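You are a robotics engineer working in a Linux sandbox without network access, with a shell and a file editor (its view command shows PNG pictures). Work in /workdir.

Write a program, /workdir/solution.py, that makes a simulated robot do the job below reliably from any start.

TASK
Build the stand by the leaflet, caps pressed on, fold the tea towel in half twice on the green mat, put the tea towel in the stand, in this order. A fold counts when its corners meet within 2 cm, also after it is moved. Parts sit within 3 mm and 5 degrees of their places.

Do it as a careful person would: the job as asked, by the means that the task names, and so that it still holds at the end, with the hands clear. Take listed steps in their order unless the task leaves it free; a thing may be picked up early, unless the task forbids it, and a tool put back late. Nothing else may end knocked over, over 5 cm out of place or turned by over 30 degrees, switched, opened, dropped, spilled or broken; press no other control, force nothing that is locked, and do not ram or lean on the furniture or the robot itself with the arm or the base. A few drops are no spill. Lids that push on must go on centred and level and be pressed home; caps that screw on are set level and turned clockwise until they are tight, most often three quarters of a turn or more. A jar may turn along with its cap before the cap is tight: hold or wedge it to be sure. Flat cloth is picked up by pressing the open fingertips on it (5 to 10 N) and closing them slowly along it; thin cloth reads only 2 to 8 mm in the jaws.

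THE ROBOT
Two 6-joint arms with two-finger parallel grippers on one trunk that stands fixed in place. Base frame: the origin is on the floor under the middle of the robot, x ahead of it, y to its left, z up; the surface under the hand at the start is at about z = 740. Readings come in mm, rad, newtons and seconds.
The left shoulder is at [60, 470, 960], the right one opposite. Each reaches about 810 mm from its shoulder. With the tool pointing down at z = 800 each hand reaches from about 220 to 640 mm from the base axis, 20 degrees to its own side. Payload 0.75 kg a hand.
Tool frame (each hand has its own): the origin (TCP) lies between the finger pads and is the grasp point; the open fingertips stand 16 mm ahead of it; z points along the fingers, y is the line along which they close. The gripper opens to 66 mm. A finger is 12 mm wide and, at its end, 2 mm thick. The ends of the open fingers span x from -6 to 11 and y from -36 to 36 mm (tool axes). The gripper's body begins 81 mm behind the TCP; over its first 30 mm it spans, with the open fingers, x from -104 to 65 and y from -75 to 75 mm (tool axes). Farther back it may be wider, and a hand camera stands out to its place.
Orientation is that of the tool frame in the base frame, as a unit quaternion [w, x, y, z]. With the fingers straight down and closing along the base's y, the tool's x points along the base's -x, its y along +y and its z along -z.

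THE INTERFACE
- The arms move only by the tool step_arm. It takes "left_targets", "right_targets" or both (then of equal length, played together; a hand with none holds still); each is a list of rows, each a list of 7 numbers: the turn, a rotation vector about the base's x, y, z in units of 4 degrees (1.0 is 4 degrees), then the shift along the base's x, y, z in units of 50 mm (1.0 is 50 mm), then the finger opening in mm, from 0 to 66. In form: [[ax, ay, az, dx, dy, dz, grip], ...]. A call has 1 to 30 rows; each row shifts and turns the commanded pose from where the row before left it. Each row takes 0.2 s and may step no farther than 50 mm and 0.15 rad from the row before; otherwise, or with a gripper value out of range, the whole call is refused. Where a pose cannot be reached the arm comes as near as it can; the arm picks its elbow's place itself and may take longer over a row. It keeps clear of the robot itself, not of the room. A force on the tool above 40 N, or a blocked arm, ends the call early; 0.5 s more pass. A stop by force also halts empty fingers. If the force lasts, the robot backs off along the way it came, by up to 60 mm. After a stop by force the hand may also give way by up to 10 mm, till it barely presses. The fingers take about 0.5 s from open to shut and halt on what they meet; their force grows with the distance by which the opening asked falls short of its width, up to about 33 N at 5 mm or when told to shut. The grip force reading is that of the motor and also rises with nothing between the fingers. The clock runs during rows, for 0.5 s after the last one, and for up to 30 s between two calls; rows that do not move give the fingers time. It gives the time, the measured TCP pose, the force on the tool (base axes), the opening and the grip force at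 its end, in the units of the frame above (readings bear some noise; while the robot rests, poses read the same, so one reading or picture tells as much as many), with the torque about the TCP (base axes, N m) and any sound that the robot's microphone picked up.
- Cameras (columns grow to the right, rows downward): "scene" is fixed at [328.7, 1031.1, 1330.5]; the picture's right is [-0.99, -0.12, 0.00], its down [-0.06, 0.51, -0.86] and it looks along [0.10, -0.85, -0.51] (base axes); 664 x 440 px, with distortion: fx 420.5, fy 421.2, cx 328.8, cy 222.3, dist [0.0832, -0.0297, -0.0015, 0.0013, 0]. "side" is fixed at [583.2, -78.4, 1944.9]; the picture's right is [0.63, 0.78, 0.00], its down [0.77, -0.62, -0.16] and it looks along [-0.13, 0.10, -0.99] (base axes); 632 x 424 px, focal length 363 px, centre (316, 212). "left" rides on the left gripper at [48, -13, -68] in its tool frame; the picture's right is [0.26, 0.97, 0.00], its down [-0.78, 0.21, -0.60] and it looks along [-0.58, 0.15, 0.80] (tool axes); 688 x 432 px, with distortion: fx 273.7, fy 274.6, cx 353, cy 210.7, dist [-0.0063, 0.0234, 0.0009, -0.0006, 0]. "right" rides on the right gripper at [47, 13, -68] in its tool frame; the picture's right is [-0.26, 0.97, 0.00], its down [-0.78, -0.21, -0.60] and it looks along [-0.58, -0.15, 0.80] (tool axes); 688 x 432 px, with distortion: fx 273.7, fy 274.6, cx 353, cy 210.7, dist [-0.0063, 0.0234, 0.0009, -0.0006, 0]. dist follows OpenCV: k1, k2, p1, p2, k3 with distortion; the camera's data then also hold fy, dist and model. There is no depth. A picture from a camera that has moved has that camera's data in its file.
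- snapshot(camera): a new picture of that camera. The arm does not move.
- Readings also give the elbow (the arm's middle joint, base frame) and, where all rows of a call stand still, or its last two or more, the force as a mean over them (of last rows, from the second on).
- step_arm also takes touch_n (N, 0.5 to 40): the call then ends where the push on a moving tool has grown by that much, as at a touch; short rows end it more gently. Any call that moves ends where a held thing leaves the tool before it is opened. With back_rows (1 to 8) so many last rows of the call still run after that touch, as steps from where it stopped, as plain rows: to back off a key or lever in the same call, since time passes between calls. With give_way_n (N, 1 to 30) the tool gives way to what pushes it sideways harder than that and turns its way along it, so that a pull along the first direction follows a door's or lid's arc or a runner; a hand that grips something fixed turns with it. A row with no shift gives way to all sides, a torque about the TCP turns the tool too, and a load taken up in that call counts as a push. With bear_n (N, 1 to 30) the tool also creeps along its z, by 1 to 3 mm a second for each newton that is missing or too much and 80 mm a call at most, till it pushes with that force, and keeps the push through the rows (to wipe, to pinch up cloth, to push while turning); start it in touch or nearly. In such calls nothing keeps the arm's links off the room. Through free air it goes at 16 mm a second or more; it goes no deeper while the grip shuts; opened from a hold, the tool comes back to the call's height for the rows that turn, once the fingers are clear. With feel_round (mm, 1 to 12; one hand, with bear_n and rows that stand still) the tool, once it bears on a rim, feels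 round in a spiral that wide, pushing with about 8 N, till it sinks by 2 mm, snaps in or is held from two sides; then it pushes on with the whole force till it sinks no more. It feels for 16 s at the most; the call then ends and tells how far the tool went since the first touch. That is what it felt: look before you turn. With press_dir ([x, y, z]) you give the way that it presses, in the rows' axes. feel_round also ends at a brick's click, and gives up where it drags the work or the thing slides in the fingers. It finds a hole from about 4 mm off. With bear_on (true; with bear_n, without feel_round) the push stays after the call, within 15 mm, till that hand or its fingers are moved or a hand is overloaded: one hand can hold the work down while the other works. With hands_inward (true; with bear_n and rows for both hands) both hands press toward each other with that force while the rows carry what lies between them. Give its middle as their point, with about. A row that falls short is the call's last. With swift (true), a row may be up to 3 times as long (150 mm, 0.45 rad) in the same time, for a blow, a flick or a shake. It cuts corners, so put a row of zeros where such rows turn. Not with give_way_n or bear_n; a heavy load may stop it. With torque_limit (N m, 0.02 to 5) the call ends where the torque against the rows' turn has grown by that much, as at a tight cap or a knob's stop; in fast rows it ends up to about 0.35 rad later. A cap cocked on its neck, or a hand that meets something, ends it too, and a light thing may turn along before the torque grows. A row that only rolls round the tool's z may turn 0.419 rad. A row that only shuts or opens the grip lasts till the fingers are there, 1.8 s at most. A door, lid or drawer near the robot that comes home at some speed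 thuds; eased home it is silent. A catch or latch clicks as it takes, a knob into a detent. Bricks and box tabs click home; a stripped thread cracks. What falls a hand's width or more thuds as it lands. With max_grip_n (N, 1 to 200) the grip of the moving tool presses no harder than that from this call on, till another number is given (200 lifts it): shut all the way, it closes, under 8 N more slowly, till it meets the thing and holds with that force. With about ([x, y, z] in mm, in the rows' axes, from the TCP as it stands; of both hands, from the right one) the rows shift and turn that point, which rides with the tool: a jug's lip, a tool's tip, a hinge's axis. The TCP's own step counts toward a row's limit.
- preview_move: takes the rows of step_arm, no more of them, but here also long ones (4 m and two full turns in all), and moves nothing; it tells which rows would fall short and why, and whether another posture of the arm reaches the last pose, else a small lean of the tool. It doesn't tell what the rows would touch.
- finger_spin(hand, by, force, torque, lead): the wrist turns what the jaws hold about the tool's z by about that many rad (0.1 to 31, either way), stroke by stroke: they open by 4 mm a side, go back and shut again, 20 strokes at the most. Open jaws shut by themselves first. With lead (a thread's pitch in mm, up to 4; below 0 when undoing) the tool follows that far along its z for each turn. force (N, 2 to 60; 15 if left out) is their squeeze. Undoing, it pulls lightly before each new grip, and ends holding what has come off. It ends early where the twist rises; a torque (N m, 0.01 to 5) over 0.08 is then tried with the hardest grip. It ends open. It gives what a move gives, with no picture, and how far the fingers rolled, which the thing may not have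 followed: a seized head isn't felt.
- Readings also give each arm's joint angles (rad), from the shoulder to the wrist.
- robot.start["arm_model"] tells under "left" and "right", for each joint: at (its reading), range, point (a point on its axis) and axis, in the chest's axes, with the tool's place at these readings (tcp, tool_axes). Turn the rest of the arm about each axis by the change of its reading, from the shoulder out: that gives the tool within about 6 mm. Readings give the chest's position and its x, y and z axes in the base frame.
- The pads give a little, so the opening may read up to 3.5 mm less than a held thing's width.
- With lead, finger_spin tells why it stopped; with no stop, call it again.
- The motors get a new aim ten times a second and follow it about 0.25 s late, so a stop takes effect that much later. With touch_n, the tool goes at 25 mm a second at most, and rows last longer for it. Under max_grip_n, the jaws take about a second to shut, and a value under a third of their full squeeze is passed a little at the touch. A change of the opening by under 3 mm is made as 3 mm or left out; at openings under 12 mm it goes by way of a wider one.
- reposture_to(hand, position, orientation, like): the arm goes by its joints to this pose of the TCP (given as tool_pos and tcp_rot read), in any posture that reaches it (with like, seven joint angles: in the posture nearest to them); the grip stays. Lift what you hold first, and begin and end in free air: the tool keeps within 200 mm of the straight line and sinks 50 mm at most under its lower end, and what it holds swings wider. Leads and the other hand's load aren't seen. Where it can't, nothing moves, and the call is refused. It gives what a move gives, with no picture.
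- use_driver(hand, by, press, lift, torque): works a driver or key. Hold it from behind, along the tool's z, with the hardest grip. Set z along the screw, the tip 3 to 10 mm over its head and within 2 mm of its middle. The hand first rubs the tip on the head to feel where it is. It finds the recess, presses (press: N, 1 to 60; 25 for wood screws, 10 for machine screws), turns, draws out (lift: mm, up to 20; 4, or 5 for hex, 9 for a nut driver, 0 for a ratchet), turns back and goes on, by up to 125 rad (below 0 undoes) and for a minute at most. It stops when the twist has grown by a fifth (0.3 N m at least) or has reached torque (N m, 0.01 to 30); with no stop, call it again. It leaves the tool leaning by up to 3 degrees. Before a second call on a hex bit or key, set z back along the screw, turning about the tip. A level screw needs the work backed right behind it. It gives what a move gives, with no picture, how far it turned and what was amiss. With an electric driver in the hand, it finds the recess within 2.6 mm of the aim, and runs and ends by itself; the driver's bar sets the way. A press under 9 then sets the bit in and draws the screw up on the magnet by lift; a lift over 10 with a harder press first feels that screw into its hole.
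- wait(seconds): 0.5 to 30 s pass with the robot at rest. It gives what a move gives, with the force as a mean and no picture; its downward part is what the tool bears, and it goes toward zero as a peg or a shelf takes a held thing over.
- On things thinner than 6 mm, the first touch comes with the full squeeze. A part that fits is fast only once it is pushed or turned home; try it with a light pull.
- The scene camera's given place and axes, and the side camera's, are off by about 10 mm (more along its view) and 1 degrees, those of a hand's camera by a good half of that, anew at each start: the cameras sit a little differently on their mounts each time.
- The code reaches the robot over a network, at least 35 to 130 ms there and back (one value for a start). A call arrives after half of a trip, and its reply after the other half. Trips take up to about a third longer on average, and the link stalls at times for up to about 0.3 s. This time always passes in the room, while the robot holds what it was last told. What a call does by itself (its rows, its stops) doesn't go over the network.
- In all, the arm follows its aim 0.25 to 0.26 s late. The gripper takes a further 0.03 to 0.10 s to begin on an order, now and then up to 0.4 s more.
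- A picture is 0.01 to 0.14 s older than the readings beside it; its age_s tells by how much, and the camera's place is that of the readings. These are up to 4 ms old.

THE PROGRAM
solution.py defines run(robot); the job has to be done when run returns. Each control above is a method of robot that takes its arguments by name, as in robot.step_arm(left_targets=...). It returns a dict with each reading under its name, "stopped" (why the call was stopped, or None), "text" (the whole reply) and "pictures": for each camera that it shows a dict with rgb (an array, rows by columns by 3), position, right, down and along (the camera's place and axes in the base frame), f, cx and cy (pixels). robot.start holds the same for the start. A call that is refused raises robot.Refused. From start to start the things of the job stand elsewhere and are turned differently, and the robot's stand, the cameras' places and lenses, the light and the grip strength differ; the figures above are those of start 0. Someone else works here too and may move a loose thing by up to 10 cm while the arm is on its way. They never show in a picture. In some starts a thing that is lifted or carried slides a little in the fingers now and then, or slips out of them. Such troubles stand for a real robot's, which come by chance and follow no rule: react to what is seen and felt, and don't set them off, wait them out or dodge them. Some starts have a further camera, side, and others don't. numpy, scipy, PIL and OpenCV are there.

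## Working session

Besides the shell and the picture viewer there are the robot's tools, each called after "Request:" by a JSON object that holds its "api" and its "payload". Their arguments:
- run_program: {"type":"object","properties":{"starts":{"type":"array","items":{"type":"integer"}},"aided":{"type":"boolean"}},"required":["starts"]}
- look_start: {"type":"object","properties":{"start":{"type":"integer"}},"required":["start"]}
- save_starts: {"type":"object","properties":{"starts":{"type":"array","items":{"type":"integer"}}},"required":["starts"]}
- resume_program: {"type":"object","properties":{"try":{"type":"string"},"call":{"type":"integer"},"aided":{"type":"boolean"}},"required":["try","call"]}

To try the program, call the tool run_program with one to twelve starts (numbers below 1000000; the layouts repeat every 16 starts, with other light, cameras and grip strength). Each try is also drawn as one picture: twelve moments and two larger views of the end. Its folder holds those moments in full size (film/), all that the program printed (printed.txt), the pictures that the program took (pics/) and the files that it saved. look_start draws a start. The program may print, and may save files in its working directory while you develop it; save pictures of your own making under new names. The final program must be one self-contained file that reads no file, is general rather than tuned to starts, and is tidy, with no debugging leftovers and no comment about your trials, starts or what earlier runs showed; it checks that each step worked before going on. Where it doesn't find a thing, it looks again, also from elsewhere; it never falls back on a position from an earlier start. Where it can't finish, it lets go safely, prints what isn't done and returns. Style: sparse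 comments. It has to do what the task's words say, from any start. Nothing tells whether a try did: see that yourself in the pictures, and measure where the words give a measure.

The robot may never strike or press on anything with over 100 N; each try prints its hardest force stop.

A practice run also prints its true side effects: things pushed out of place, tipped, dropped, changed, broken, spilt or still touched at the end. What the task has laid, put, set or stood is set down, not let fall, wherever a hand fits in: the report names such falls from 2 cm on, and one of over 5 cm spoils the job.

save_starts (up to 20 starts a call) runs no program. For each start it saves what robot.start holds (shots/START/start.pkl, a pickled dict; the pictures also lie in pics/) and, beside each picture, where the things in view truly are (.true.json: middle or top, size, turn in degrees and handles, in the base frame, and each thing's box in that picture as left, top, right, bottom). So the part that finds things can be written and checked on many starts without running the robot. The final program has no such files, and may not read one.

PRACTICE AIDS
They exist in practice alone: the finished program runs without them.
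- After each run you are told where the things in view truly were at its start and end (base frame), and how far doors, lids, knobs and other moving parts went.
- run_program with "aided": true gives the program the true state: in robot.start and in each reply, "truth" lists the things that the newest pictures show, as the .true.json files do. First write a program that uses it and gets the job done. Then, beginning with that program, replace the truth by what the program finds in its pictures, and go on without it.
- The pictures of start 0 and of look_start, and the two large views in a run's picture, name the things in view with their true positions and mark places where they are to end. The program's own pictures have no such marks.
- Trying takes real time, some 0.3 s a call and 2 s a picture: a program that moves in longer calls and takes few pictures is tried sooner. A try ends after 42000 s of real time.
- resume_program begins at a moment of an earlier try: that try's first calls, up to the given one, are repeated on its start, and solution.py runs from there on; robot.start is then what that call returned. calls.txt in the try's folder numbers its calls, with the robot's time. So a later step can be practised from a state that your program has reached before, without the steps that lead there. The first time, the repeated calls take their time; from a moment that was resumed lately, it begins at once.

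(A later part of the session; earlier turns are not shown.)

```bash
cd /workdir && cat src/h_towel.py
```

```text
# ---------------------------------------------------------------- the towel

P = dict(aside=12, ahead=18, roll=15, outside=6, taut=7, scoop2=64, hem2=52, reach=275, low=9, across2=8, roll2=0,  #dev
         lanes=((0, -100, 10), (-20, -85, 7), (20, -85, 7)), force2=10, twist=12, bite=21, rub={2: 2.0, 4: 3.5}, stop=4, switch=28, ups=(6, 9, 11), aim2=11,  #dev
         lay=((120, 238, 35, 0), (65, 208, 30, 0), (0, 183, 22, 0), (-75, 158, 12, 0), (-141, 140, 5, 0)), release=(1, 3, 0),  #dev
         stops=((-15, 110, 90, 0), (-30, 20, 90, 0.18), (-30, -68, 85, 0.5), (18, -92, 66, 0.8), (62, -86, 48, 1), (78, -72, 36, 1)))  #dev
PINCH = 48.0
STAND_BOX = [list(itertools.product(np.linspace(-146, 146, 9), (-116, 116), (-12, 0)))]
BUILT_BOX = [list(itertools.product(np.linspace(-146, 146, 9), (-116, 116), (-12, WOOD_TOP)))]
HALF_WIDTH = 68.0


def over(arm, point, heading, pitch=0.0, roll=0.0):
    """The fingertips at point, the hand leaning as far as its reach asks for."""
    point = np.asarray(point, float)
    pose = frame(point, spin(toward(heading) * roll)) @ tip_pose(np.zeros(3), heading, pitch)
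    return leaned(arm, pose, point, 0.12)


def tips(arm):
    return apply(arm.pose, TIP * UP)


class Folder(Builder):
    """Folds the towel and lays it in the stand."""

    def cloth(self, shots):
        box = BUILT_BOX if self.built else STAND_BOX
        return ClothView([shot.without(box, self.stand) for shot in shots], self.mat)

    def look_over_mat(self):
        shots = []
        for arm in self.arms:
            spots = [np.array([x, self.mat[1, 3] + arm.side * 160, CLOTH]) for x in (310, 460, 600)]
            shots += [self.look(arm, spot, 0, 340, 12, 8, 'towel') for spot in spots]
            self.rest(arm)
        return self.cloth(shots)

    def lane(self):
        """The y at which the open towel lies on the mat, clear of the stand."""
        return max(self.mat[1, 3] + np.clip(-self.mat[1, 3], -15, 15), apply(self.stand, STAND_BOX[0])[:, 1].max() + 225)

    def square_towel(self, ahead):
        """Slides the open towel until it lies square, so far ahead of the mat's middle; returns its pose."""
        for attempt in range(3):
            towel, share = self.look_over_mat().whole(TOWEL)
            home = frame([self.mat[0, 3] + ahead, self.lane(), CLOTH])
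            say('TOWEL', towel[:3, 3], float(deg(bearing(towel[:, 0]))), float(share), 'home', home[:3, 3]); peek(self, 'towel')  #dev
            if share < 0.4:
                raise Trouble('the towel does not lie open')
            spots = {arm: np.array([np.clip((home - towel)[0, 3], -60, 45), arm.side * 145, 0]) for arm in self.arms}
            if attempt == 2 or max(norm(apply(home, spot) - apply(towel, spot)) for spot in spots.values()) < 16:
                return towel
            self.slide([towel, shifted(towel, max(22 - self.gap_to_base(towel), 0) * self.stand[:3, 1]), home], spots)

    def gap_to_base(self, towel):
        return apply(inverse(self.stand) @ towel, [[x, -TOWEL[1], 0] for x in (-TOWEL[0], TOWEL[0])])[:, 1].min() - 113

    def hold_down(self, arm, pose, force):
        self.travel(arm, raised(pose, 70), raised(pose, 21), height=CLOTH + 80)
        self.move(arm, pose, speed=30)
        self.move_together({arm: [pose] * 3}, speed=0, push={arm: -force * UP})

    def clear_base(self):
        """Parks the price board. A towel that reaches onto the base may cling to it, and is held down meanwhile."""
        self.survey_stand()
        towel = self.free_towel()
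        if self.gap_to_base(towel) < 5:
            spot = apply(towel, [10, 60, 0])
            self.hold_down(self.left, over(self.left, spot, self.left.natural_heading(spot), rad(10)), 12)
        self.park_board()
        peek(self, 'parked')  #dev
        self.move(self.left, raised(self.left.pose, 15), speed=60)
        self.free_hands()

    def free_towel(self):
        """Frees the far corners; returns the towel's pose."""
        for _ in range(3):
            view = self.look_over_mat()
            towel, _ = view.whole(TOWEL)
            peek(self, 'towel')  #dev
            if not any(self.free_corner(arm, view, towel) for arm in self.arms):
                return towel
        raise Trouble('a corner of the towel is caught')

    def free_corner(self, arm, view, towel):
        """Pulls the far corner on the arm's side out from under the leaflet or the tray; returns whether it had to."""
        corner = towel @ frame([TOWEL[0], arm.side * TOWEL[1], 0])
        beyond, beside = view.covered(corner, arm.side)
        say('   covered', arm.side, beyond, beside)  #dev
        if beside < 22:
            return False
        if beyond > beside:
            self.pry(arm, corner @ frame([-30, -arm.side * 20, 0]))
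        x, way = (-60, [-40, 0, 0]) if beyond > beside else (70, [0, -arm.side * 75, 0])
        self.slide([towel, towel, towel @ frame(way)], {hand: np.array([x, hand.side * 160, 0]) for hand in self.arms}, 6)
        return True

    def pry(self, arm, spot):
        """Spreads the fingers: one draws the cloth at spot back along its x, the other keeps what is beyond from following."""
        point, out, widths = spot[:3, 3], spot[:3, 0], np.linspace(12, OPEN, 15)
        upright = tip_pose(np.zeros(3), handy(arm, point, bearing(spot[:, 1])))
        pose = leaned(arm, frame(point, spin(-rad(12) * spot[:3, 1])) @ upright, point, 0.2)
        apart, push = pose[:3, 1] * np.sign(pose[:3, 1] @ out), {arm: -6 * UP}
        poses = [shifted(pose, width / 2 * apart - max(width - 34, 0) * out) for width in widths]
        self.travel(arm, shifted(poses[0], -100 * pose[:3, 2]), raised(poses[0], 14), opening=widths[0])
        self.settle(arm, within=2)
        self.move(arm, poses[0], speed=30)
        self.move_together({arm: poses[:1] * 2}, speed=0, push=push)
        say('PRY', tips(arm) - apply(arm.goal, TIP * UP), float(deg(np.arccos(-pose[2, 2])))); self.shoot(arm, 'pry')  #dev
        self.move_together({arm: poses[1:]}, speed=0, grips={arm: OPEN}, push=push)
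        say('PRY', tips(arm) - apply(arm.goal, TIP * UP)); self.shoot(arm, 'pry')  #dev
        self.move(arm, shifted(arm.pose, -20 * pose[:3, 2]), shifted(poses[-1], -100 * pose[:3, 2]), speed=80)
        self.rest(arm)

    def pinch_corner(self, arm, towel):
        """Pinches up the far corner on the arm's side; returns the hand's pitch and how far the corner is ahead of it."""
        guess = towel @ frame([TOWEL[0], arm.side * TOWEL[1], 0])
        for distance, reach in ((210, 40), (280, 70)):
            shot = self.look(arm, apply(guess, [-25, -arm.side * 25, 0]), 0, distance, 13, 12, 'corner')
            corner, share = self.cloth([shot]).corner(guess, arm.side, (50, 50), reach)
            say('CORNER', arm.name, corner[:3, 3], float(deg(bearing(corner[:, 0]))), float(share))  #dev
            if share > 0.6:
                break
        if share < 0.4:
            raise Trouble('a corner of the towel is not where it was')
        heading, inward = bearing(corner[:, 0]), -arm.side * corner[:3, 1]
        end = apply(corner, [-P['ahead'], 0, 0]) + (P['aside'] + PINCH) * inward
        pitch, ahead = least_pitch(arm, end - 8 * corner[:3, 0], heading), (corner[:3, 3] - end) @ towel[:3, 0]
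        end -= 10 * pitch * corner[:3, 0]
        start = end - (PINCH / 2 - 1) * inward
        self.travel(arm, tip_pose(start + 70 * UP, heading, pitch), tip_pose(start + 9 * UP, heading, pitch), opening=PINCH)
        self.settle(arm, within=2)
        self.move(arm, tip_pose(start - 6 * UP, heading, pitch), speed=30)
        self.move_together({arm: [tip_pose(end - 6 * UP, heading, pitch)]}, speed=12, pressing=True, grips={arm: 0})
        self.jaws(arm, 0, 2)
        say('PINCH', arm.name, float(deg(pitch)), arm.opening, arm.force, (arm.pose - arm.goal)[:3, 3])  #dev
        self.move(arm, tip_pose(end + 14 * UP, heading, pitch), speed=60)
        if arm.opening < 1:
            raise Trouble(f'the {arm.name} hand missed the towel')
        return pitch, ahead

    def fold_lengthwise(self):
        """Lifts the towel by its far corners, lays half of it toward the robot and the other half back over it."""
        towel = self.square_towel(-42)
        holds = {arm: self.pinch_corner(arm, towel) for arm in self.arms}
        span, length = norm((self.left.goal - self.right.goal)[:2, 3]), 2 * TOWEL[0] - P['ahead']
        edge = frame([np.clip(460, *self.mat[0, 3] + [-5, 25]), self.lane() - 10, CLOTH])

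        def both(*stops):
            """Each stop: where the held edge is, from where it is to end, its height and the added pitch and roll."""
            return {arm: [over(arm, apply(edge, [x - ahead, arm.side * span / 2, height]), bearing(edge[:, 0]),
                               min(pitch + rad(lean), rad(38)), arm.side * rad(roll)) for x, height, lean, roll in stops]
                    for arm, (pitch, ahead) in holds.items()}

        lift = both((135, length, 35, 0))
        self.move_together({arm: [shifted(arm.goal, [-40, 0, 120])] + lift[arm] for arm in self.arms}, speed=120)
        for _ in range(8):
            span += 8
            self.move_together(both((135, length, 35, 0)))
            reached = (tips(self.left) - tips(self.right))[1]
            if span - reached > 4:
                break
        span = reached
        say('span', span, self.left.opening, self.right.opening); peek(self, 'hang')  #dev
        self.move_together(both(*P['lay']), speed=80)
        edge = shifted(edge, [-8, 10, 0])
        stops = (-125, 105, 10, 0), (-90, 75, 25, 0), (-40, 44, 35, 0)
        corners, seen = apply(edge, [[-26, TOWEL[1], 0], [-26, -TOWEL[1], 0]]), [False, False]
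        for look in range(4):
            self.move_together(both(*stops), speed=80)
            for k, arm in enumerate(self.arms):
                corner, share = self.cloth([self.shoot(arm, 'edge')]).corner(frame(corners[k], edge[:3, :3]), arm.side, (16, 30), 14 if seen[k] else 45, 6)
                seen[k] |= share > 0.45
                corners[k] = corner[:3, 3] if share > 0.45 else corners[k] + (0 if seen[k] else 4 * look) * edge[:3, 0]
            c = peek(self, 'edge'); say('FAR edge', corners[:, :2].ravel(), seen, *([] if c is None else ['lower', (corners - c[[0, 1]])[:, :2].ravel()]))  #dev
            edge = frame(corners.mean(0), rz(bearing(corners[0] - corners[1]) - np.pi / 2))
            if look and all(seen):
                break
            stops = (-10, 28, 28, 0),
        self.strip = edge @ frame([-HALF_WIDTH, 0, 0])
        edge = edge @ frame(P['release'])
        self.move_together(both((0, 24, 5, P['roll']), (1, 8, 0, P['roll'] / 2)), speed=60)
        self.move_together(both((1, -2, 0, 0)), speed=30)
        span += 64
        self.move_together(both((1, -2, 0, 0)), speed=20, pressing=True, grips=dict.fromkeys(self.arms, PINCH))
        say('released', edge[:2, 3], float(deg(bearing(edge[:, 0]))), *[(arm.pose - arm.goal)[:3, 3] for arm in self.arms])  #dev
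        self.move_together({arm: [raised(arm.pose, 15), leaned(arm, raised(arm.goal, 130))] for arm in self.arms}, speed=80)
        peek(self, 'laid1')  #dev
        for arm in self.arms: self.look(arm, apply(edge, [-10, arm.side * 185, 0]), -0.3 * arm.side, 140, 14, 8, 'near1')  #dev
        self.free_hands()

    def slide(self, stops, spots, force=4.0):
        """Presses the fingertips on spots of the towel, {arm: spot}, and takes it, taut, through three level poses."""
        start, between, end = stops

        def poses(height, stretch, *places):
            return {arm: [over(arm, apply(place, spot + [0, arm.side * stretch, height]), 0) for place in places]
                    for arm, spot in spots.items()}

        for arm in spots:
            self.travel(arm, *poses(45, 0, start)[arm], *poses(14, 0, start)[arm], opening=0)
        self.move_together(poses(2, 0, start), speed=30)
        self.move_together(poses(2, P['taut'], start, *[blend(between, end, share) for share in np.linspace(0, 1, 5)]),
                           speed=50, push=dict.fromkeys(spots, -force * UP))
        say('   slide', *[tips(arm) - apply(end, spot) for arm, spot in spots.items()], float(norm(tips(self.left) - tips(self.right))))  #dev
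        for arm in spots:
            arm.goal = arm.pose
        self.move_together({arm: [raised(arm.pose, 15), leaned(arm, raised(arm.pose, 70))] for arm in spots}, speed=80)
        for arm in spots:
            arm.grip = OPEN
            self.rest(arm)

    def measure_end(self, arm, guess, half=HALF_WIDTH):
        """The end of the folded towel near guess, with x pointing out of it, and half its width."""
        for _ in range(2):
            spot = apply(guess, [-15, 0, 0])
            view = self.cloth([self.look(arm, spot, arm.natural_heading(spot), 280, 14, 12, 'end')])
            found = [view.corner(guess @ frame([0, side * half, 0]), side, (45, 45), 45, 18) for side in (1, -1)]
            (first, second), share = (corner[:3, 3] for corner, _ in found), min(share for _, share in found)
            say('END', arm.name, first, second, float(norm(first - second)), float(deg(bearing(first - second))) - 90, float(share)); peek(self, 'end')  #dev
            if share > 0.5 and abs(norm(first - second) / 2 - half) < 12:
                return frame((first + second) / 2, rz(bearing(first - second) - np.pi / 2)), norm(first - second) / 2
            guess = frame((first + second) / 2, guess[:3, :3])
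        raise Trouble('an end of the towel is not where it was')

    def scoop(self, arm, edge):
        """Gathers both layers at an edge, whose x points into the cloth; returns whether the jaws hold them.

        One finger pins them while the other pushes them up into a ridge; the jaws shut on that just off the mat.
        """
        opening, half_shut = P['scoop2'], P['switch']
        inward, pin = edge[:3, 0], apply(edge, [opening - P['outside'], 0, 0])
        heading = handy(arm, pin, bearing(edge[:, 1]))
        pitch, push = max(least_pitch(arm, spot, heading) for spot in (pin, edge[:3, 3])), {arm: -P['force2'] * UP}
        poses = [frame(pin, spin(np.cross(inward, UP) * rad(3.2 - 2.4 * width / opening))) @ tip_pose(-width / 2 * inward, heading, pitch)
                 for width in np.linspace(opening, half_shut, 14)]
        self.travel(arm, raised(poses[0], 50), raised(poses[0], 14), opening=opening)
        self.settle(arm, within=2)
        self.move(arm, poses[0], speed=30)
        self.move_together({arm: poses[:1] * 3}, speed=0, push=push)
        say('PRESSED', tips(arm) - apply(arm.goal, TIP * UP), 'tilt', float(deg(arm.pose[2, 1]) * np.sign(arm.pose[:3, 1] @ inward)))  #dev
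        self.move_together({arm: poses[1:]}, speed=0, grips={arm: half_shut}, push=push)
        for height in P['ups']:
            # The ridge's top can wedge at the upper end of the pads.
            self.move_together({arm: [tip_pose(pin - 9 * inward + height * UP, heading, pitch)] * 4}, speed=0, grips={arm: 18})
            self.move_together({arm: [shifted(arm.goal, step * inward) for step in np.linspace(1.5, 9, 6)]}, speed=0, grips={arm: 0})
            width = self.jaws(arm, 0, 2)
            say('SCOOP', float(height), np.r_[arm.opening, arm.force, tips(arm) - apply(arm.goal, TIP * UP)]); peek(self, 'scooped')  #dev
            if width < 6:
                break
        self.move(arm, raised(arm.goal, 10), speed=60)
        if 2.2 < arm.opening < 8:
            return True
        self.move_together({arm: [raised(pose, 8) for pose in poses[::-1]]}, speed=0, grips={arm: opening})
        return False

    def fold_across(self):
        """The right hand lays the right end on the left one, which the left hand watches."""
        arm, hem = self.right, P['hem2']
        near, half = self.measure_end(arm, self.strip @ frame([0, -TOWEL[1], 0], rz(-np.pi / 2)))
        near = near @ HALF_TURN
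        if not any(self.scoop(arm, near @ frame([deeper, -P['across2'], 0])) for deeper in (0, 5, 10)):
            raise Trouble('the right hand missed the towel')
        far = near @ frame([P['reach'], 0, 0])

        def path(*stops):
            """Each stop: where the held end is from the far one, its height and the hand's roll."""
            return [over(arm, apply(far, [x - hem, -P['aim2'], height]), bearing(far[:, 0]) - np.pi / 2, 0, rad(roll))
                    for x, height, roll in stops]

        self.move(arm, *path((-225, 60, 0), (-265, 110, 0), (-235, 120, 0), (-180, 140, 0), (-130, 120, 10)), speed=80)
        far, half = self.measure_end(self.left, far)
        with contextlib.suppress(Trouble):
            end, short = self.measure_layers(self.left, far @ frame([0, -half, 0], rz(-np.pi / 2)))
            if short > 8:
                self.jog(self.left, end, short, P['rub'][2])
                self.measure_layers(self.left, end @ frame([18, 0, 0]))  #dev
                far, half = self.measure_end(self.left, far)
        say('FAR', apply(inverse(near), far[:3, 3]), float(deg(bearing(far[:, 0]) - bearing(near[:, 0]))), arm.opening)  #dev
        watch(self, self.left, apply(far, [-25, -10, 15]), bearing(-far[:, 0]) + 0.2, 250, 45)  #dev
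        roll, low = P['roll2'], P['low']
        self.move(arm, *path((-60, 80, 0), (-25, 45, roll), (-6, 24, roll), (0, 14, roll)), speed=60)
        self.settle(arm, within=2, tries=3)
        peek(self, 'low')  #dev
        self.move(arm, *path((0, low, roll)), speed=30)
        rise = OPEN / 2 * abs(arm.goal[2, 1])
        self.move_together({arm: [raised(arm.goal, rise)]}, speed=4, grips={arm: OPEN})
        self.jaws(arm, OPEN, 2)
        peek(self, 'opened')  #dev
        self.move(arm, shifted(arm.pose, -15 * arm.pose[:3, 2]), leaned(arm, shifted(arm.goal, -70 * arm.goal[:3, 2])), speed=60)
        peek(self, 'left')  #dev
        self.folded = far @ frame([-FOLDED[1], 0, 0], rz(-np.pi / 2))

    def smooth(self):
        """The right hand holds the fold down while the left one strokes the hem flat."""
        far = self.folded @ frame([0, FOLDED[1], 0], ACROSS)
        heading = bearing(far[:, 0])
        self.watcher = None  #dev
        pin = over(self.right, apply(far, [-162, 0, 5.7]), heading - np.pi / 2, 0, rad(30))
        self.right.grip = 8
        self.hold_down(self.right, pin, 8)
        for y, start, height in P['lanes']:
            poses = [tip_pose(apply(far, [x, y, z]), heading + np.pi, rad(35))
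                     for x, z in ((-20, 60), (start, 55), (start, height + 4), (start + 15, height), (-8, height), (-8, 55))]
            self.move(self.left, *poses[:3])
            self.settle(self.left, within=2, tries=3)
            self.move(self.left, *poses[3:5], speed=40)
            say('STROKE', tips(self.left) - apply(self.left.goal, TIP * UP), tips(self.right) - apply(self.right.goal, TIP * UP))  #dev
            self.move(self.left, poses[5])
            peek(self, 'combed')  #dev
        self.move(self.left, shifted(self.left.goal, [0, 80, 60]))
        self.move(self.right, raised(self.right.pose, 15), raised(pin, 66), speed=60)
        watch(self, self.left, apply(far, [-25, -10, 15]), bearing(-far[:, 0]) + 0.2, 250, 45); peek(self, 'done'); self.watcher = None  #dev
        self.rest(self.right)

    def match_corners(self):
        self.even_out(self.left)
        watch(self, self.left, apply(self.folded, [40, 85, 5]), -np.pi / 2 + 0.2, 180, 50); peek(self, 'jogged'); self.watcher = None  #dev
        self.rest(self.left)

    def measure_layers(self, arm, corner):
        """Where the layers end, next to their open corner, and how far the top one stops short of that."""
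        shots = [self.look(arm, apply(corner, [-15, -10, 0]), bearing(corner[:, 0]), 190, 16, 4, 'open')]
        view = StandView(shots, self.mat, self.stand) if corner[2, 3] > BASE else self.cloth(shots)
        found, share = view.corner(corner, 1, (50, 30), 40)
        corner = frame(found[:3, 3], corner[:3, :3])
        end, short = view.shortfall(corner)
        say('OPEN', arm.name, corner[:2, 3], float(deg(bearing(corner[:, 0]))), float(share), end, 'short', float(short)); peek(self, 'jog')  #dev
        if share < 0.35 or short > 45:
            raise Trouble('the layers of the towel do not lie on each other')
        return corner @ frame([-18, end, 0]), short

    def even_out(self, arm):
        """Brings the folded towel's top layer up to the end of those under it."""
        corner = self.folded @ frame([*FOLDED, 0])
        for attempt in range(4):
            end, short = self.measure_layers(arm, corner)
            cramped = end[2, 3] > BASE and apply(inverse(self.stand), end[:3, 3])[0] < -99
            if short < 4 + 2 * attempt or cramped:
                break
            self.jog(arm, end, short + 3, P['rub'][4])
            corner = end @ frame([18, 0, 0])

    def drag(self, arm, poses, force, speed, **options):
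        """Slides the pressing hand along poses, and then on by as much as friction has held it back."""
        push = {arm: -force * UP}
        self.move_together({arm: poses}, speed, push=push, **options)
        for _ in range(2):
            short = at_height((poses[-1] - arm.pose)[:3, 3], 0)
            say('   drag', short)  #dev
            if 3 < norm(short) < 25:
                self.move_together({arm: [shifted(arm.goal, 0.8 * short)]}, 30, push=push, **options)

    def jog(self, arm, end, travel, thickness):
        """One finger stands beyond the end, along its y, as a stop, and the other rubs the top layer toward it."""
        stop, heading = apply(end, [0, P['stop'], -1]), bearing(end[:, 0])
        widths = np.linspace(10 + travel, 10, 9)
        for pitch in rad(np.arange(0, 36, 2.5)):
            poses = [frame(stop, spin(-end[:3, 0] * thickness / (width + 2))) @ tip_pose(-width / 2 * end[:3, 1], heading, pitch)
                     for width in widths]
            if arm.margin(poses[0]) > 0.08:
                break
        self.travel(arm, raised(poses[0], 60), raised(poses[0], 20), opening=widths[0])
        self.settle(arm, within=1.5)
        self.move(arm, poses[0], speed=30)
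        self.move_together({arm: poses[:1] * 3}, speed=0, push={arm: -8 * UP})
        self.drag(arm, poses[1:] + poses[-1:], 8, 0, grips={arm: widths[-1]})
        say('JOG', tips(arm) - apply(poses[-1], TIP * UP), float(deg(pitch)), arm.opening); self.shoot(arm, 'jog')  #dev
        arm.goal = arm.pose
        self.move_together({arm: [raised(arm.pose, 15), raised(arm.pose, 60)]}, speed=40, grips={arm: 30})

    def find_folded(self):
        """Brings the folded towel's pose up to date: x points to its open side and y to its open end."""
        shots = [self.look(self.right, self.folded[:3, 3] + [x, 0, 0], 0.3, 340, 12, 8, 'folded') for x in (-70, 70)]
        pose, share = self.cloth(shots).whole(FOLDED, bearing(self.folded[:, 0]))
        say('FOLDED', pose[:3, 3], float(deg(bearing(pose[:, 0]))), float(share), 'moved', (inverse(self.folded) @ pose)[:2, 3])  #dev
        if share < 0.4:
            raise Trouble('the folded towel was not found')
        self.folded = pose

    def steer(self, arm, spot, end):
        """Presses the open fingertips on a spot of the folded towel and takes it to another level pose."""
        start = self.folded
        turn = wrap(bearing(end[:, 0]) - bearing(start[:, 0]))
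        heading = arm.natural_heading(apply(start, spot)) - 0.2
        stops = [(apply(blend(start, end, share), spot), heading + 1.12 * share * turn) for share in np.linspace(0, 1, 5)]
        pitch = max(rad(10), *(least_pitch(arm, *stop) for stop in stops))
        poses = [tip_pose(*stop, pitch) for stop in stops]
        self.travel(arm, raised(poses[0], 70), raised(poses[0], 16), opening=OPEN)
        self.move(arm, poses[0], speed=30)
        self.move_together({arm: poses[:1] * 2}, speed=0, push={arm: -P['twist'] * UP})
        self.folded = end
        self.drag(arm, poses[1:], P['twist'], 60)
        arm.goal = arm.pose
        self.move(arm, raised(arm.pose, 15), leaned(arm, raised(arm.pose, 120)), speed=80)

    def take_closed_corner(self, arm):
        """Sweeps the corner where both folds meet together from its two sides."""
        corner = self.folded @ frame([*-FOLDED, 0]) @ HALF_TURN
        shot = self.look(arm, apply(corner, [-25, -25, 0]), bearing(corner[:, 0]) + 0.8, 230, 13, 12, 'closed')
        corner, share = self.cloth([shot]).corner(corner, 1, (90, 70), 40, 18)
        say('CLOSED', corner[:3, 3], float(deg(bearing(-corner[:, 0]))), float(share), 'moved', apply(inverse(self.folded), corner[:3, 3])[:2] + FOLDED)  #dev
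        if share < 0.35:
            raise Trouble('the closed corner of the towel is not where it was')
        corner = corner @ frame(axes=rz(np.pi / 4))
        pose, push = tip_pose(apply(corner, [-P['bite'], 0, 0]), bearing(corner[:, 0])), {arm: -8 * UP}
        self.travel(arm, raised(pose, 50), raised(pose, 18), opening=OPEN)
        self.settle(arm, within=1.5)
        self.move(arm, raised(pose, 2), speed=30)
        self.move_together({arm: [pose] * 3}, speed=0, push=push)
        self.move_together({arm: [pose] * 27}, speed=0, grips={arm: 0}, push=push)
        self.jaws(arm, 0, 2)
        say('SCOOP3', np.r_[arm.opening, arm.force, tips(arm) - apply(arm.goal, TIP * UP)]); peek(self, 'stow')  #dev
        self.move(arm, raised(pose, 15), speed=60)
        if arm.opening < 1:
            raise Trouble(f'the {arm.name} hand missed the towel')
        self.move(arm, shifted(pose, 11 * corner[:3, 0] + 80 * UP), speed=60)

    def stow(self):
        """Draws the towel by its closed corner over the left wall and round into the far right corner of the stand."""
        self.measure_stand()
        arm, ahead = self.right, bearing(self.stand[:, 0])
        way = np.pi / 2 + 0.7 * max(ahead, 0)
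        self.find_folded()
        self.steer(arm, [-20, -35, 4], frame(at_height(apply(self.stand, [-5, DOWEL_Y, 0]) + 190 * toward(way), CLOTH), rz(way - rad(55))))
        peek(self, 'steered')  #dev
        self.take_closed_corner(arm)
        first = heading_of(arm.goal)
        turn = wrap(ahead - np.pi / 4 - first)
        watch(self, self.left, apply(self.stand, [-10, 130, 20]), -1.2, 400, 45)  #dev
        self.move(arm, *[tip_pose(apply(self.stand, stop), first + share * turn, rad(5)) for *stop, share in P['stops']], speed=60)
        peek(self, 'stow')  #dev
        self.move_together({arm: [raised(arm.goal, 1)] * 8}, speed=0, grips={arm: 50})
        self.move(arm, raised(arm.goal, 110), speed=80)
        peek(self, 'stowed'); self.watcher = None; self.rest(self.left)  #dev

    def find_stowed(self):
        """Brings the pose of the towel in the stand up to date; returns its corners there, the open one first."""
        ahead = bearing(self.stand[:, 0])
        shots = [self.look(self.right, self.stand[:3, 3], ahead + turn, 330, 16, 8, 'stowed') for turn in (1.3, -0.2)]
        self.folded, share = StandView(shots, self.mat, self.stand).whole(FOLDED, ahead + np.pi / 2)
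        corners = apply(inverse(self.stand) @ self.folded, [[*FOLDED * signs, 0] for signs in itertools.product((1, -1), repeat=2)])
        say('INSIDE', (inverse(self.stand) @ self.folded)[:2, 3], float(deg(bearing(self.folded[:, 0]))), float(deg(bearing((inverse(self.stand) @ self.folded)[:, 0]))), float(share), corners[:, :2].ravel().round()); peek(self, 'tidy')  #dev
        if share < 0.3:
            raise Trouble('the towel does not lie in the stand')
        return corners[:, :2]

    def tidy(self):
        """Slides the towel clear of the walls, with room for the fingers at its open end."""
        for attempt in range(4):
            corners = self.find_stowed()
            if (np.abs(corners - [17, 0]) < np.array([110, 87]) + 6 * attempt).all():
                return
            spot = np.clip(apply(inverse(self.stand) @ self.folded, [-15, -25, 4]), [-40, -28, 0], [40, 28, 9])
            self.steer(self.right, apply(inverse(self.folded) @ self.stand, spot), self.stand @ frame([14, -2, 1], rz(rad(90))))
        raise Trouble('the towel does not lie clear of the walls')

    def match_again(self):
        """The drag has shifted the layers."""
        self.find_stowed()
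        self.even_out(self.right)
        peek(self, 'rejogged'); self.find_stowed()  #dev
        self.rest(self.right)
```

```bash
cd /workdir && cat src/b_arm.py
```

```text
# ---------------------------------------------------------------- arms

UPPER_ARM, FOREARM, HAND = np.array([59.6, 0.0, 300.0]), 300.0, 199.8
TIP = 16.0
OPEN = 66.0
SIDEWAYS = [0, 3, 5]
JOINT_LOW = np.array([-2.0, -1.6, 0.45, -2.6, 0.15, -2.9])
JOINT_HIGH = np.array([2.0, 1.17, 2.95, 2.6, 2.1, 2.9])
FRICTION, LOAD_FRICTION = rad([0.33, 0.1, 0.38, 0.15, 0.1, 0.2]), rad([0, 0.08, 0, 0, 0, 0])
SAG = rad([0.0, 0.13, 0.085, 0.0, 0.0, 0.0])
GIVE = rad([0.25, 0.25, 0.25, 0.8, 0.6, 0.8])


class Arm:
    """Kinematics, calibration and friction state of one arm."""

    def __init__(self, name, start):
        self.name = name
        self.side = 1 if name == 'left' else -1
        self.shoulder = np.array(start['arm_model'][name]['point'][1]) + start['chest position']
        self.errors = np.zeros(16)
        self.tint = np.ones(3, np.float32)
        self.grip, self.taken = OPEN, None
        self.update(start)
        self.aim, self.steps = self.read.copy(), 0
        self.slack = np.zeros(6)
        self.goal = self.pose
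        self.mount = inverse(self.fk(self.read)) @ camera_pose(start['pictures'][name])

    def update(self, reply):
        w, x, y, z = reply[self.name + '_tcp_rot']
        axes = Rotation.from_quat([x, y, z, w]).as_matrix()
        self.read = self.ik(frame(reply[self.name + '_tool_pos'], axes))
        self.opening = reply[self.name + '_grip_width']
        self.force = np.array(reply[self.name + '_contact_force'])

    def fk(self, q):
        upper = rz(q[0]) @ ry(q[1])
        fore = upper @ ry(q[2])
        axes = fore @ rz(q[3]) @ ry(q[4]) @ rz(q[5])
        return frame(self.shoulder + upper @ UPPER_ARM + FOREARM * fore[:, 2] + HAND * axes[:, 2], axes)

    def ik(self, pose):
        wrist = pose[:3, 3] - HAND * pose[:3, 2] - self.shoulder
        upper, crook = norm(UPPER_ARM), np.arctan2(UPPER_ARM[0], UPPER_ARM[2])
        bend = np.arccos(np.clip((wrist @ wrist - upper ** 2 - FOREARM ** 2) / (2 * upper * FOREARM), -1, 1))
        waist = bearing(wrist)
        lift = (np.arctan2(norm(wrist[:2]), wrist[2]) - crook
                - np.arctan2(FOREARM * np.sin(bend), upper + FOREARM * np.cos(bend)))
        rest = (rz(waist) @ ry(lift + bend + crook)).T @ pose[:3, :3]
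        return np.array([waist, lift, bend + crook, bearing(rest[:, 2]),
                         np.arccos(np.clip(rest[2, 2], -1, 1)), np.arctan2(rest[2, 1], -rest[2, 0])])

    def margin(self, pose):
        """How far the nearest joint is from its limit at this pose; below zero it is out of reach."""
        q = self.ik(pose)
        return min((q - JOINT_LOW).min(), (JOINT_HIGH - q).min())

    @staticmethod
    def load(q):
        """Rough gravity torque on each joint, N m."""
        fore = ry(q[1] + q[2])
        hand = fore @ rz(q[3]) @ ry(q[4])
        lever = np.cross(hand[:, 2], -0.7 * UP)
        elbow = lever[1] + 4.1 * fore[0, 2]
        shoulder = elbow + 0.024 * (ry(q[1]) @ UPPER_ARM)[0]
        return np.array([0.0, shoulder, elbow, lever @ fore[:, 2], lever @ hand[:, 1], 0.0])

    def offsets(self, q, errors=None):
        errors = self.errors if errors is None else errors
        flex = np.r_[0, errors[12:16], 0] * (self.load(q) - [0, 8, 4, 0, 0, 0])
        return rad(errors[:6] + flex)

    def true_camera(self, q, errors=None):
        errors = self.errors if errors is None else errors
        mount = frame(self.mount[:3, 3] + errors[6:9], spin(rad(errors[9:12])) @ self.mount[:3, :3])
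        return self.fk(q + self.offsets(q, errors)) @ mount

    @property
    def pose(self):
        return self.fk(self.read + self.offsets(self.read))

    def reading_for(self, pose):
        q = self.ik(pose)
        return q - self.offsets(q)

    def lag(self, q, slack):
        """How far the joints rest from their aim after moving in the directions slack (-1 to 1)."""
        load = self.load(q)
        return SAG * load - slack * (FRICTION + LOAD_FRICTION * np.abs(load))

    def torques(self, q, force):
        """The joint torques, in N m, with which the fingertips exert a force."""
        tip = apply(self.fk(q), TIP * UP)
        return np.array([(apply(self.fk(q + 1e-3 * joint), TIP * UP) - tip) @ force for joint in np.eye(6)])

    def natural_heading(self, point):
        return bearing(point - self.shoulder)


def camera_pose(picture):
    axes = np.array([picture['right'], picture['down'], picture['along']], float).T
    return frame(picture['position'], Rotation.from_matrix(axes).as_matrix())


class Rig:
    """Moves the arms to true poses and takes pictures."""

    def __init__(self, robot):
        self.robot = robot
        self.left, self.right = Arm('left', robot.start), Arm('right', robot.start)
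        self.arms = (self.left, self.right)
        self.snaps = 0
        self.clock = 0.0  #dev
        self.calls = 0  #dev
        self.truth = robot.start.get('truth')  #dev

    def note(self, reply):
        for arm in self.arms:
            arm.update(reply)
        self.snaps += bool(re.search(r'heard:.*snap', reply['text']))
        self.clock = reply['clock']  #dev
        self.calls += 1  #dev
        self.reply = reply  #dev
        for line in reply['text'].split('\n'):  #dev
            if 'sound' in line.lower() or 'heard' in line.lower(): say('   SOUND', self.calls, line)  #dev
        return reply

    def aim_at(self, arm, q):
        """Gives the arm an absolute aim: steps let its aim drift, and after a stop it is not known."""
        aim = arm.fk(q)
        x, y, z, w = Rotation.from_matrix(aim[:3, :3]).as_quat()
        self.note(self.robot.reposture_to(hand=arm.name, position=aim[:3, 3].tolist(), orientation=[w, x, y, z]))
        arm.aim, arm.steps = q, 0

    def resync(self, arm, pose):
        q = arm.reading_for(pose)
        arm.goal, arm.slack = pose, np.clip((q - arm.read) / rad(0.3), -1, 1)
        self.aim_at(arm, q - arm.lag(q, arm.slack))

    def send(self, aims, grips=None, **options):
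        """Plays joint aims, {arm: [q, ...]}, ramping to any new grips; returns why it was stopped, if it was."""
        count, first = len(next(iter(aims.values()))), 0
        widths = {arm: np.linspace(arm.grip, (grips or {}).get(arm, arm.grip), count + 1)[1:] for arm in aims}
        while first < count:
            rows, part = {}, slice(first, first + 30)
            for arm, path in aims.items():
                poses = [arm.fk(q) for q in [arm.aim] + path[part]]
                rows[arm.name + '_targets'] = [
                    [*(deg(turn_of(b @ inverse(a))) / 4).tolist(), *((b - a)[:3, 3] / 50).tolist(), float(width)]
                    for a, b, width in zip(poses, poses[1:], widths[arm][part])]
                arm.aim, arm.grip, arm.steps = path[part][-1], widths[arm][part][-1], arm.steps + 1
            reply = self.note(self.robot.step_arm(**rows, **options))
            keep('step', self.calls, [(a.name, a.aim.copy(), a.read.copy(), a.force, np.array(reply[a.name + '_moment']), reply.get(a.name + '_mean force'), a.slack.copy()) for a in aims])  #dev
            stopped = reply['stopped'] or ('out of reach' if 'out of reach' in reply['text'] else None)
            if stopped: say('   STOP', stopped, [l for l in reply['text'].split('\n') if 'reach' in l])  #dev
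            slip = re.search(r'row (\d+).*left the tool', stopped or '')
            if slip and grips:
                # Cloth that shifts between moving jaws counts as lost.
                first += int(slip[1])
                for arm in aims:
                    arm.grip = widths[arm][first - 1]
                    self.aim_at(arm, aims[arm][first - 1])
            elif stopped:
                for arm in aims:
                    self.resync(arm, arm.pose)
                return stopped
            else:
                first += 30
        return None

    @staticmethod
    def eased(paths, speed):
        """The places on the paths, counted in poses, of rows that ease in and out."""
        spans = np.max([[max(norm((b - a)[:3, 3]), 270 * norm(turn_of(b @ inverse(a))), 1e-3)
                         for a, b in zip(path, path[1:])] for path in paths], axis=0)
        marks, steps = np.r_[0, np.cumsum(spans)], []
        while sum(steps) < marks[-1]:
            steps.insert(0, min(0.2 * speed, 6.0 * 2 ** min(len(steps), 4)))
        if len(steps) > 3:
            steps = [steps[0] / 2] + steps
        return np.interp(np.cumsum(steps) / sum(steps) * marks[-1], marks, np.arange(len(marks)))

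    def follow(self, paths, speed=180.0, pressing=False, push=None, **options):
        """Moves along {arm: [pose, ...]} together, at no speed a row to each pose.

        push is {arm: the force to exert, one for all poses or one for each}.
        """
        paths = {arm: [arm.goal] + path for arm, path in paths.items()}
        count = len(next(iter(paths.values())))
        places = self.eased(paths.values(), speed) if speed else range(1, count)
        aims, slacks = {}, {}
        for arm, path in paths.items():
            aims[arm] = []
            last, slack = arm.reading_for(path[0]), arm.slack
            for place in places:
                k = min(int(place), count - 2)
                pose = blend(path[k], path[k + 1], place - k)
                q = arm.reading_for(pose)
                if arm.margin(pose) < min(-0.06, arm.margin(path[0]) - 0.01) or abs(q[5] - last[5]) > 1:
                    raise Trouble(f'the {arm.name} arm cannot reach {pose[:3, 3].round()}')
                torque = arm.torques(q, np.resize(push[arm], (count - 1, 3))[min(int(np.ceil(place)), count - 1) - 1]) if push else np.zeros(6)
                slack = np.clip(slack + (q - last) / rad(0.1), -1, 1)
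                slack[1:3] = np.where(np.abs(torque) > 0.3, np.sign(torque), slack)[1:3]
                if pressing:
                    slack[1] = max(slack[1], 0.3)
                last = q
                aims[arm].append(q + GIVE * torque - arm.lag(q, slack))
            slacks[arm] = slack
        aims = self.within_limits(aims)
        for arm, path in paths.items():
            arm.goal, arm.slack = path[-1], slacks[arm]
        return self.send(aims, **options)

    @staticmethod
    def within_limits(aims):
        """Splits the rows that would step too far."""
        out = {arm: [] for arm in aims}
        for row in zip(*aims.values()):
            lasts = [out[arm][-1] if out[arm] else arm.aim for arm in aims]
            pairs = [(arm.fk(a), arm.fk(b)) for arm, a, b in zip(aims, lasts, row)]
            parts = int(max(max(norm((b - a)[:3, 3]) / 47, norm(turn_of(b @ inverse(a))) / 0.143) for a, b in pairs)) + 1
            for arm, a, b in zip(aims, lasts, row):
                out[arm] += [a + (b - a) * (k + 1) / parts for k in range(parts)]
        return out

    def move(self, arm, *poses, speed=180.0):
        """A free move; a wide turn of the wrist goes the way that its joint allows."""
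        if arm.steps > 10 and arm.goal[2, 3] > TABLE + 120:
            with contextlib.suppress(self.robot.Refused):
                self.aim_at(arm, arm.aim)
        path = [arm.goal]
        for pose in poses:
            start, roll = path[-1], (arm.ik(path[-1])[5], arm.ik(pose)[5])
            if abs(roll[1] - roll[0]) > 1.5:
                for share in (0.25, 0.5, 0.75):
                    fingers = unit(start[:3, 2] + share * (pose[:3, 2] - start[:3, 2]))
                    axes = spin(np.cross(start[:3, 2], fingers)) @ start[:3, :3]
                    q = arm.ik(frame(blend(start, pose, share)[:3, 3], axes))
                    path.append(arm.fk(np.r_[q[:5], roll[0] + share * (roll[1] - roll[0])]))
            path.append(pose)
        self.move_together({arm: path[1:]}, speed)

    def move_together(self, paths, speed=180.0, **options):
        stopped = self.follow(paths, speed, **options)
        if stopped:
            raise Trouble(f'a move was stopped: {stopped}')

    def settle(self, *arms, within=1.0, tries=5):
        """Works off what friction left of the way to the goal."""
        for _ in range(tries):
            aims = {}
            for arm in arms:
                miss = arm.goal @ inverse(arm.pose)
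                if max(norm((arm.goal - arm.pose)[:3, 3]), 130 * norm(turn_of(miss))) < within:
                    continue
                q = arm.reading_for(arm.goal)
                due = np.abs(q - arm.read) > within * rad([0.055, 0.055, 0.08, 0.15, 0.15, 0.2])
                way = np.sign(q - arm.read)
                onward = due & (way * arm.slack > 0.99)
                arm.slack = np.where(due, way, arm.slack)
                aim = np.where(onward, arm.aim + q - arm.read, np.where(due, q - arm.lag(q, 0.85 * arm.slack), arm.aim))
                aims[arm] = [(arm.aim + aim) / 2, aim]
            if not aims or self.send(aims):
                break
            say('      settle', *[np.r_[(a.goal - a.pose)[:3, 3], deg(turn_of(a.goal @ inverse(a.pose)))] for a in aims])  #dev

    def home_in(self, arm, pose, within=0.35, tries=14):
        """Comes down onto pose again and again, each time with only the joints that are still off."""
        want = arm.reading_for(pose)
        out, radius = toward(want[0]), norm((pose[:3, 3] - arm.shoulder)[:2])
        away = rad([0.6, -1.2, -1.3, 0.8, 2.5, 1.0])
        lag, back = arm.lag(want, -np.sign(away)), arm.lag(want, np.sign(away))
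        moving, count, still = np.ones(6, bool), np.zeros(6), arm.aim
        for attempt in range(tries):
            rows = [want + away - back] * 2 + [want + share * away - lag for share in (0.5, 0.15, 0)]
            if self.send({arm: [np.where(moving, row, still) for row in rows]}):
                raise Trouble('the hand was stopped above the stand')
            count += moving
            lag += moving * (arm.read - arm.aim - lag) / np.minimum(count, 3)
            still = arm.aim.copy()
            still[SIDEWAYS] = (arm.read - (lag + back) / 2)[SIDEWAYS]
            miss, turn = apply(pose, TIP * UP) - apply(arm.pose, TIP * UP), turn_of(pose @ inverse(arm.pose))[2]
            allowed = within * (1 + 0.08 * attempt)
            swing = miss @ np.cross(UP, out)
            moving[0] = abs(swing) > allowed
            moving[[1, 2, 4]] = abs(miss @ out) > 1.3 * allowed or abs(miss[2]) > 2
            want[0] = arm.read[0] + moving[0] * swing / radius
            twist = turn - (want[0] - arm.read[0])
            moving[3], moving[5] = False, 130 * abs(twist) > allowed
            want[5] = arm.read[5] - twist
            say('      home', np.array([miss @ out, swing, miss[2], deg(turn)]), moving.astype(int))  #dev
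            if not moving.any():
                break
        arm.goal, arm.slack = arm.pose, -np.sign(away)
        arm.slack[SIDEWAYS] = 0
        return still - arm.read

    def jaws(self, arm, opening, rows=1, **options):
        arm.grip = opening
        self.send({arm: [arm.aim] * rows}, **options)
        return arm.opening

    def shoot(self, arm, tag=''):
        reply = self.robot.snapshot(camera=arm.name)
        picture = reply['pictures'][arm.name]
        self.truth = reply.get('truth')  #dev
        shot = Shot(picture, arm)
        say('   shot', self.calls + 1, arm.name, tag, 't', self.clock, arm.pose[:3, 3])  #dev
        self.calls += 1  #dev
        keep('shot', self.calls, tag, arm.name, {**picture, 'rgb': packed(picture['rgb']), 'tint': arm.tint}, arm.errors.copy(), arm.mount, arm.opening, self.truth)  #dev
        return shot
```

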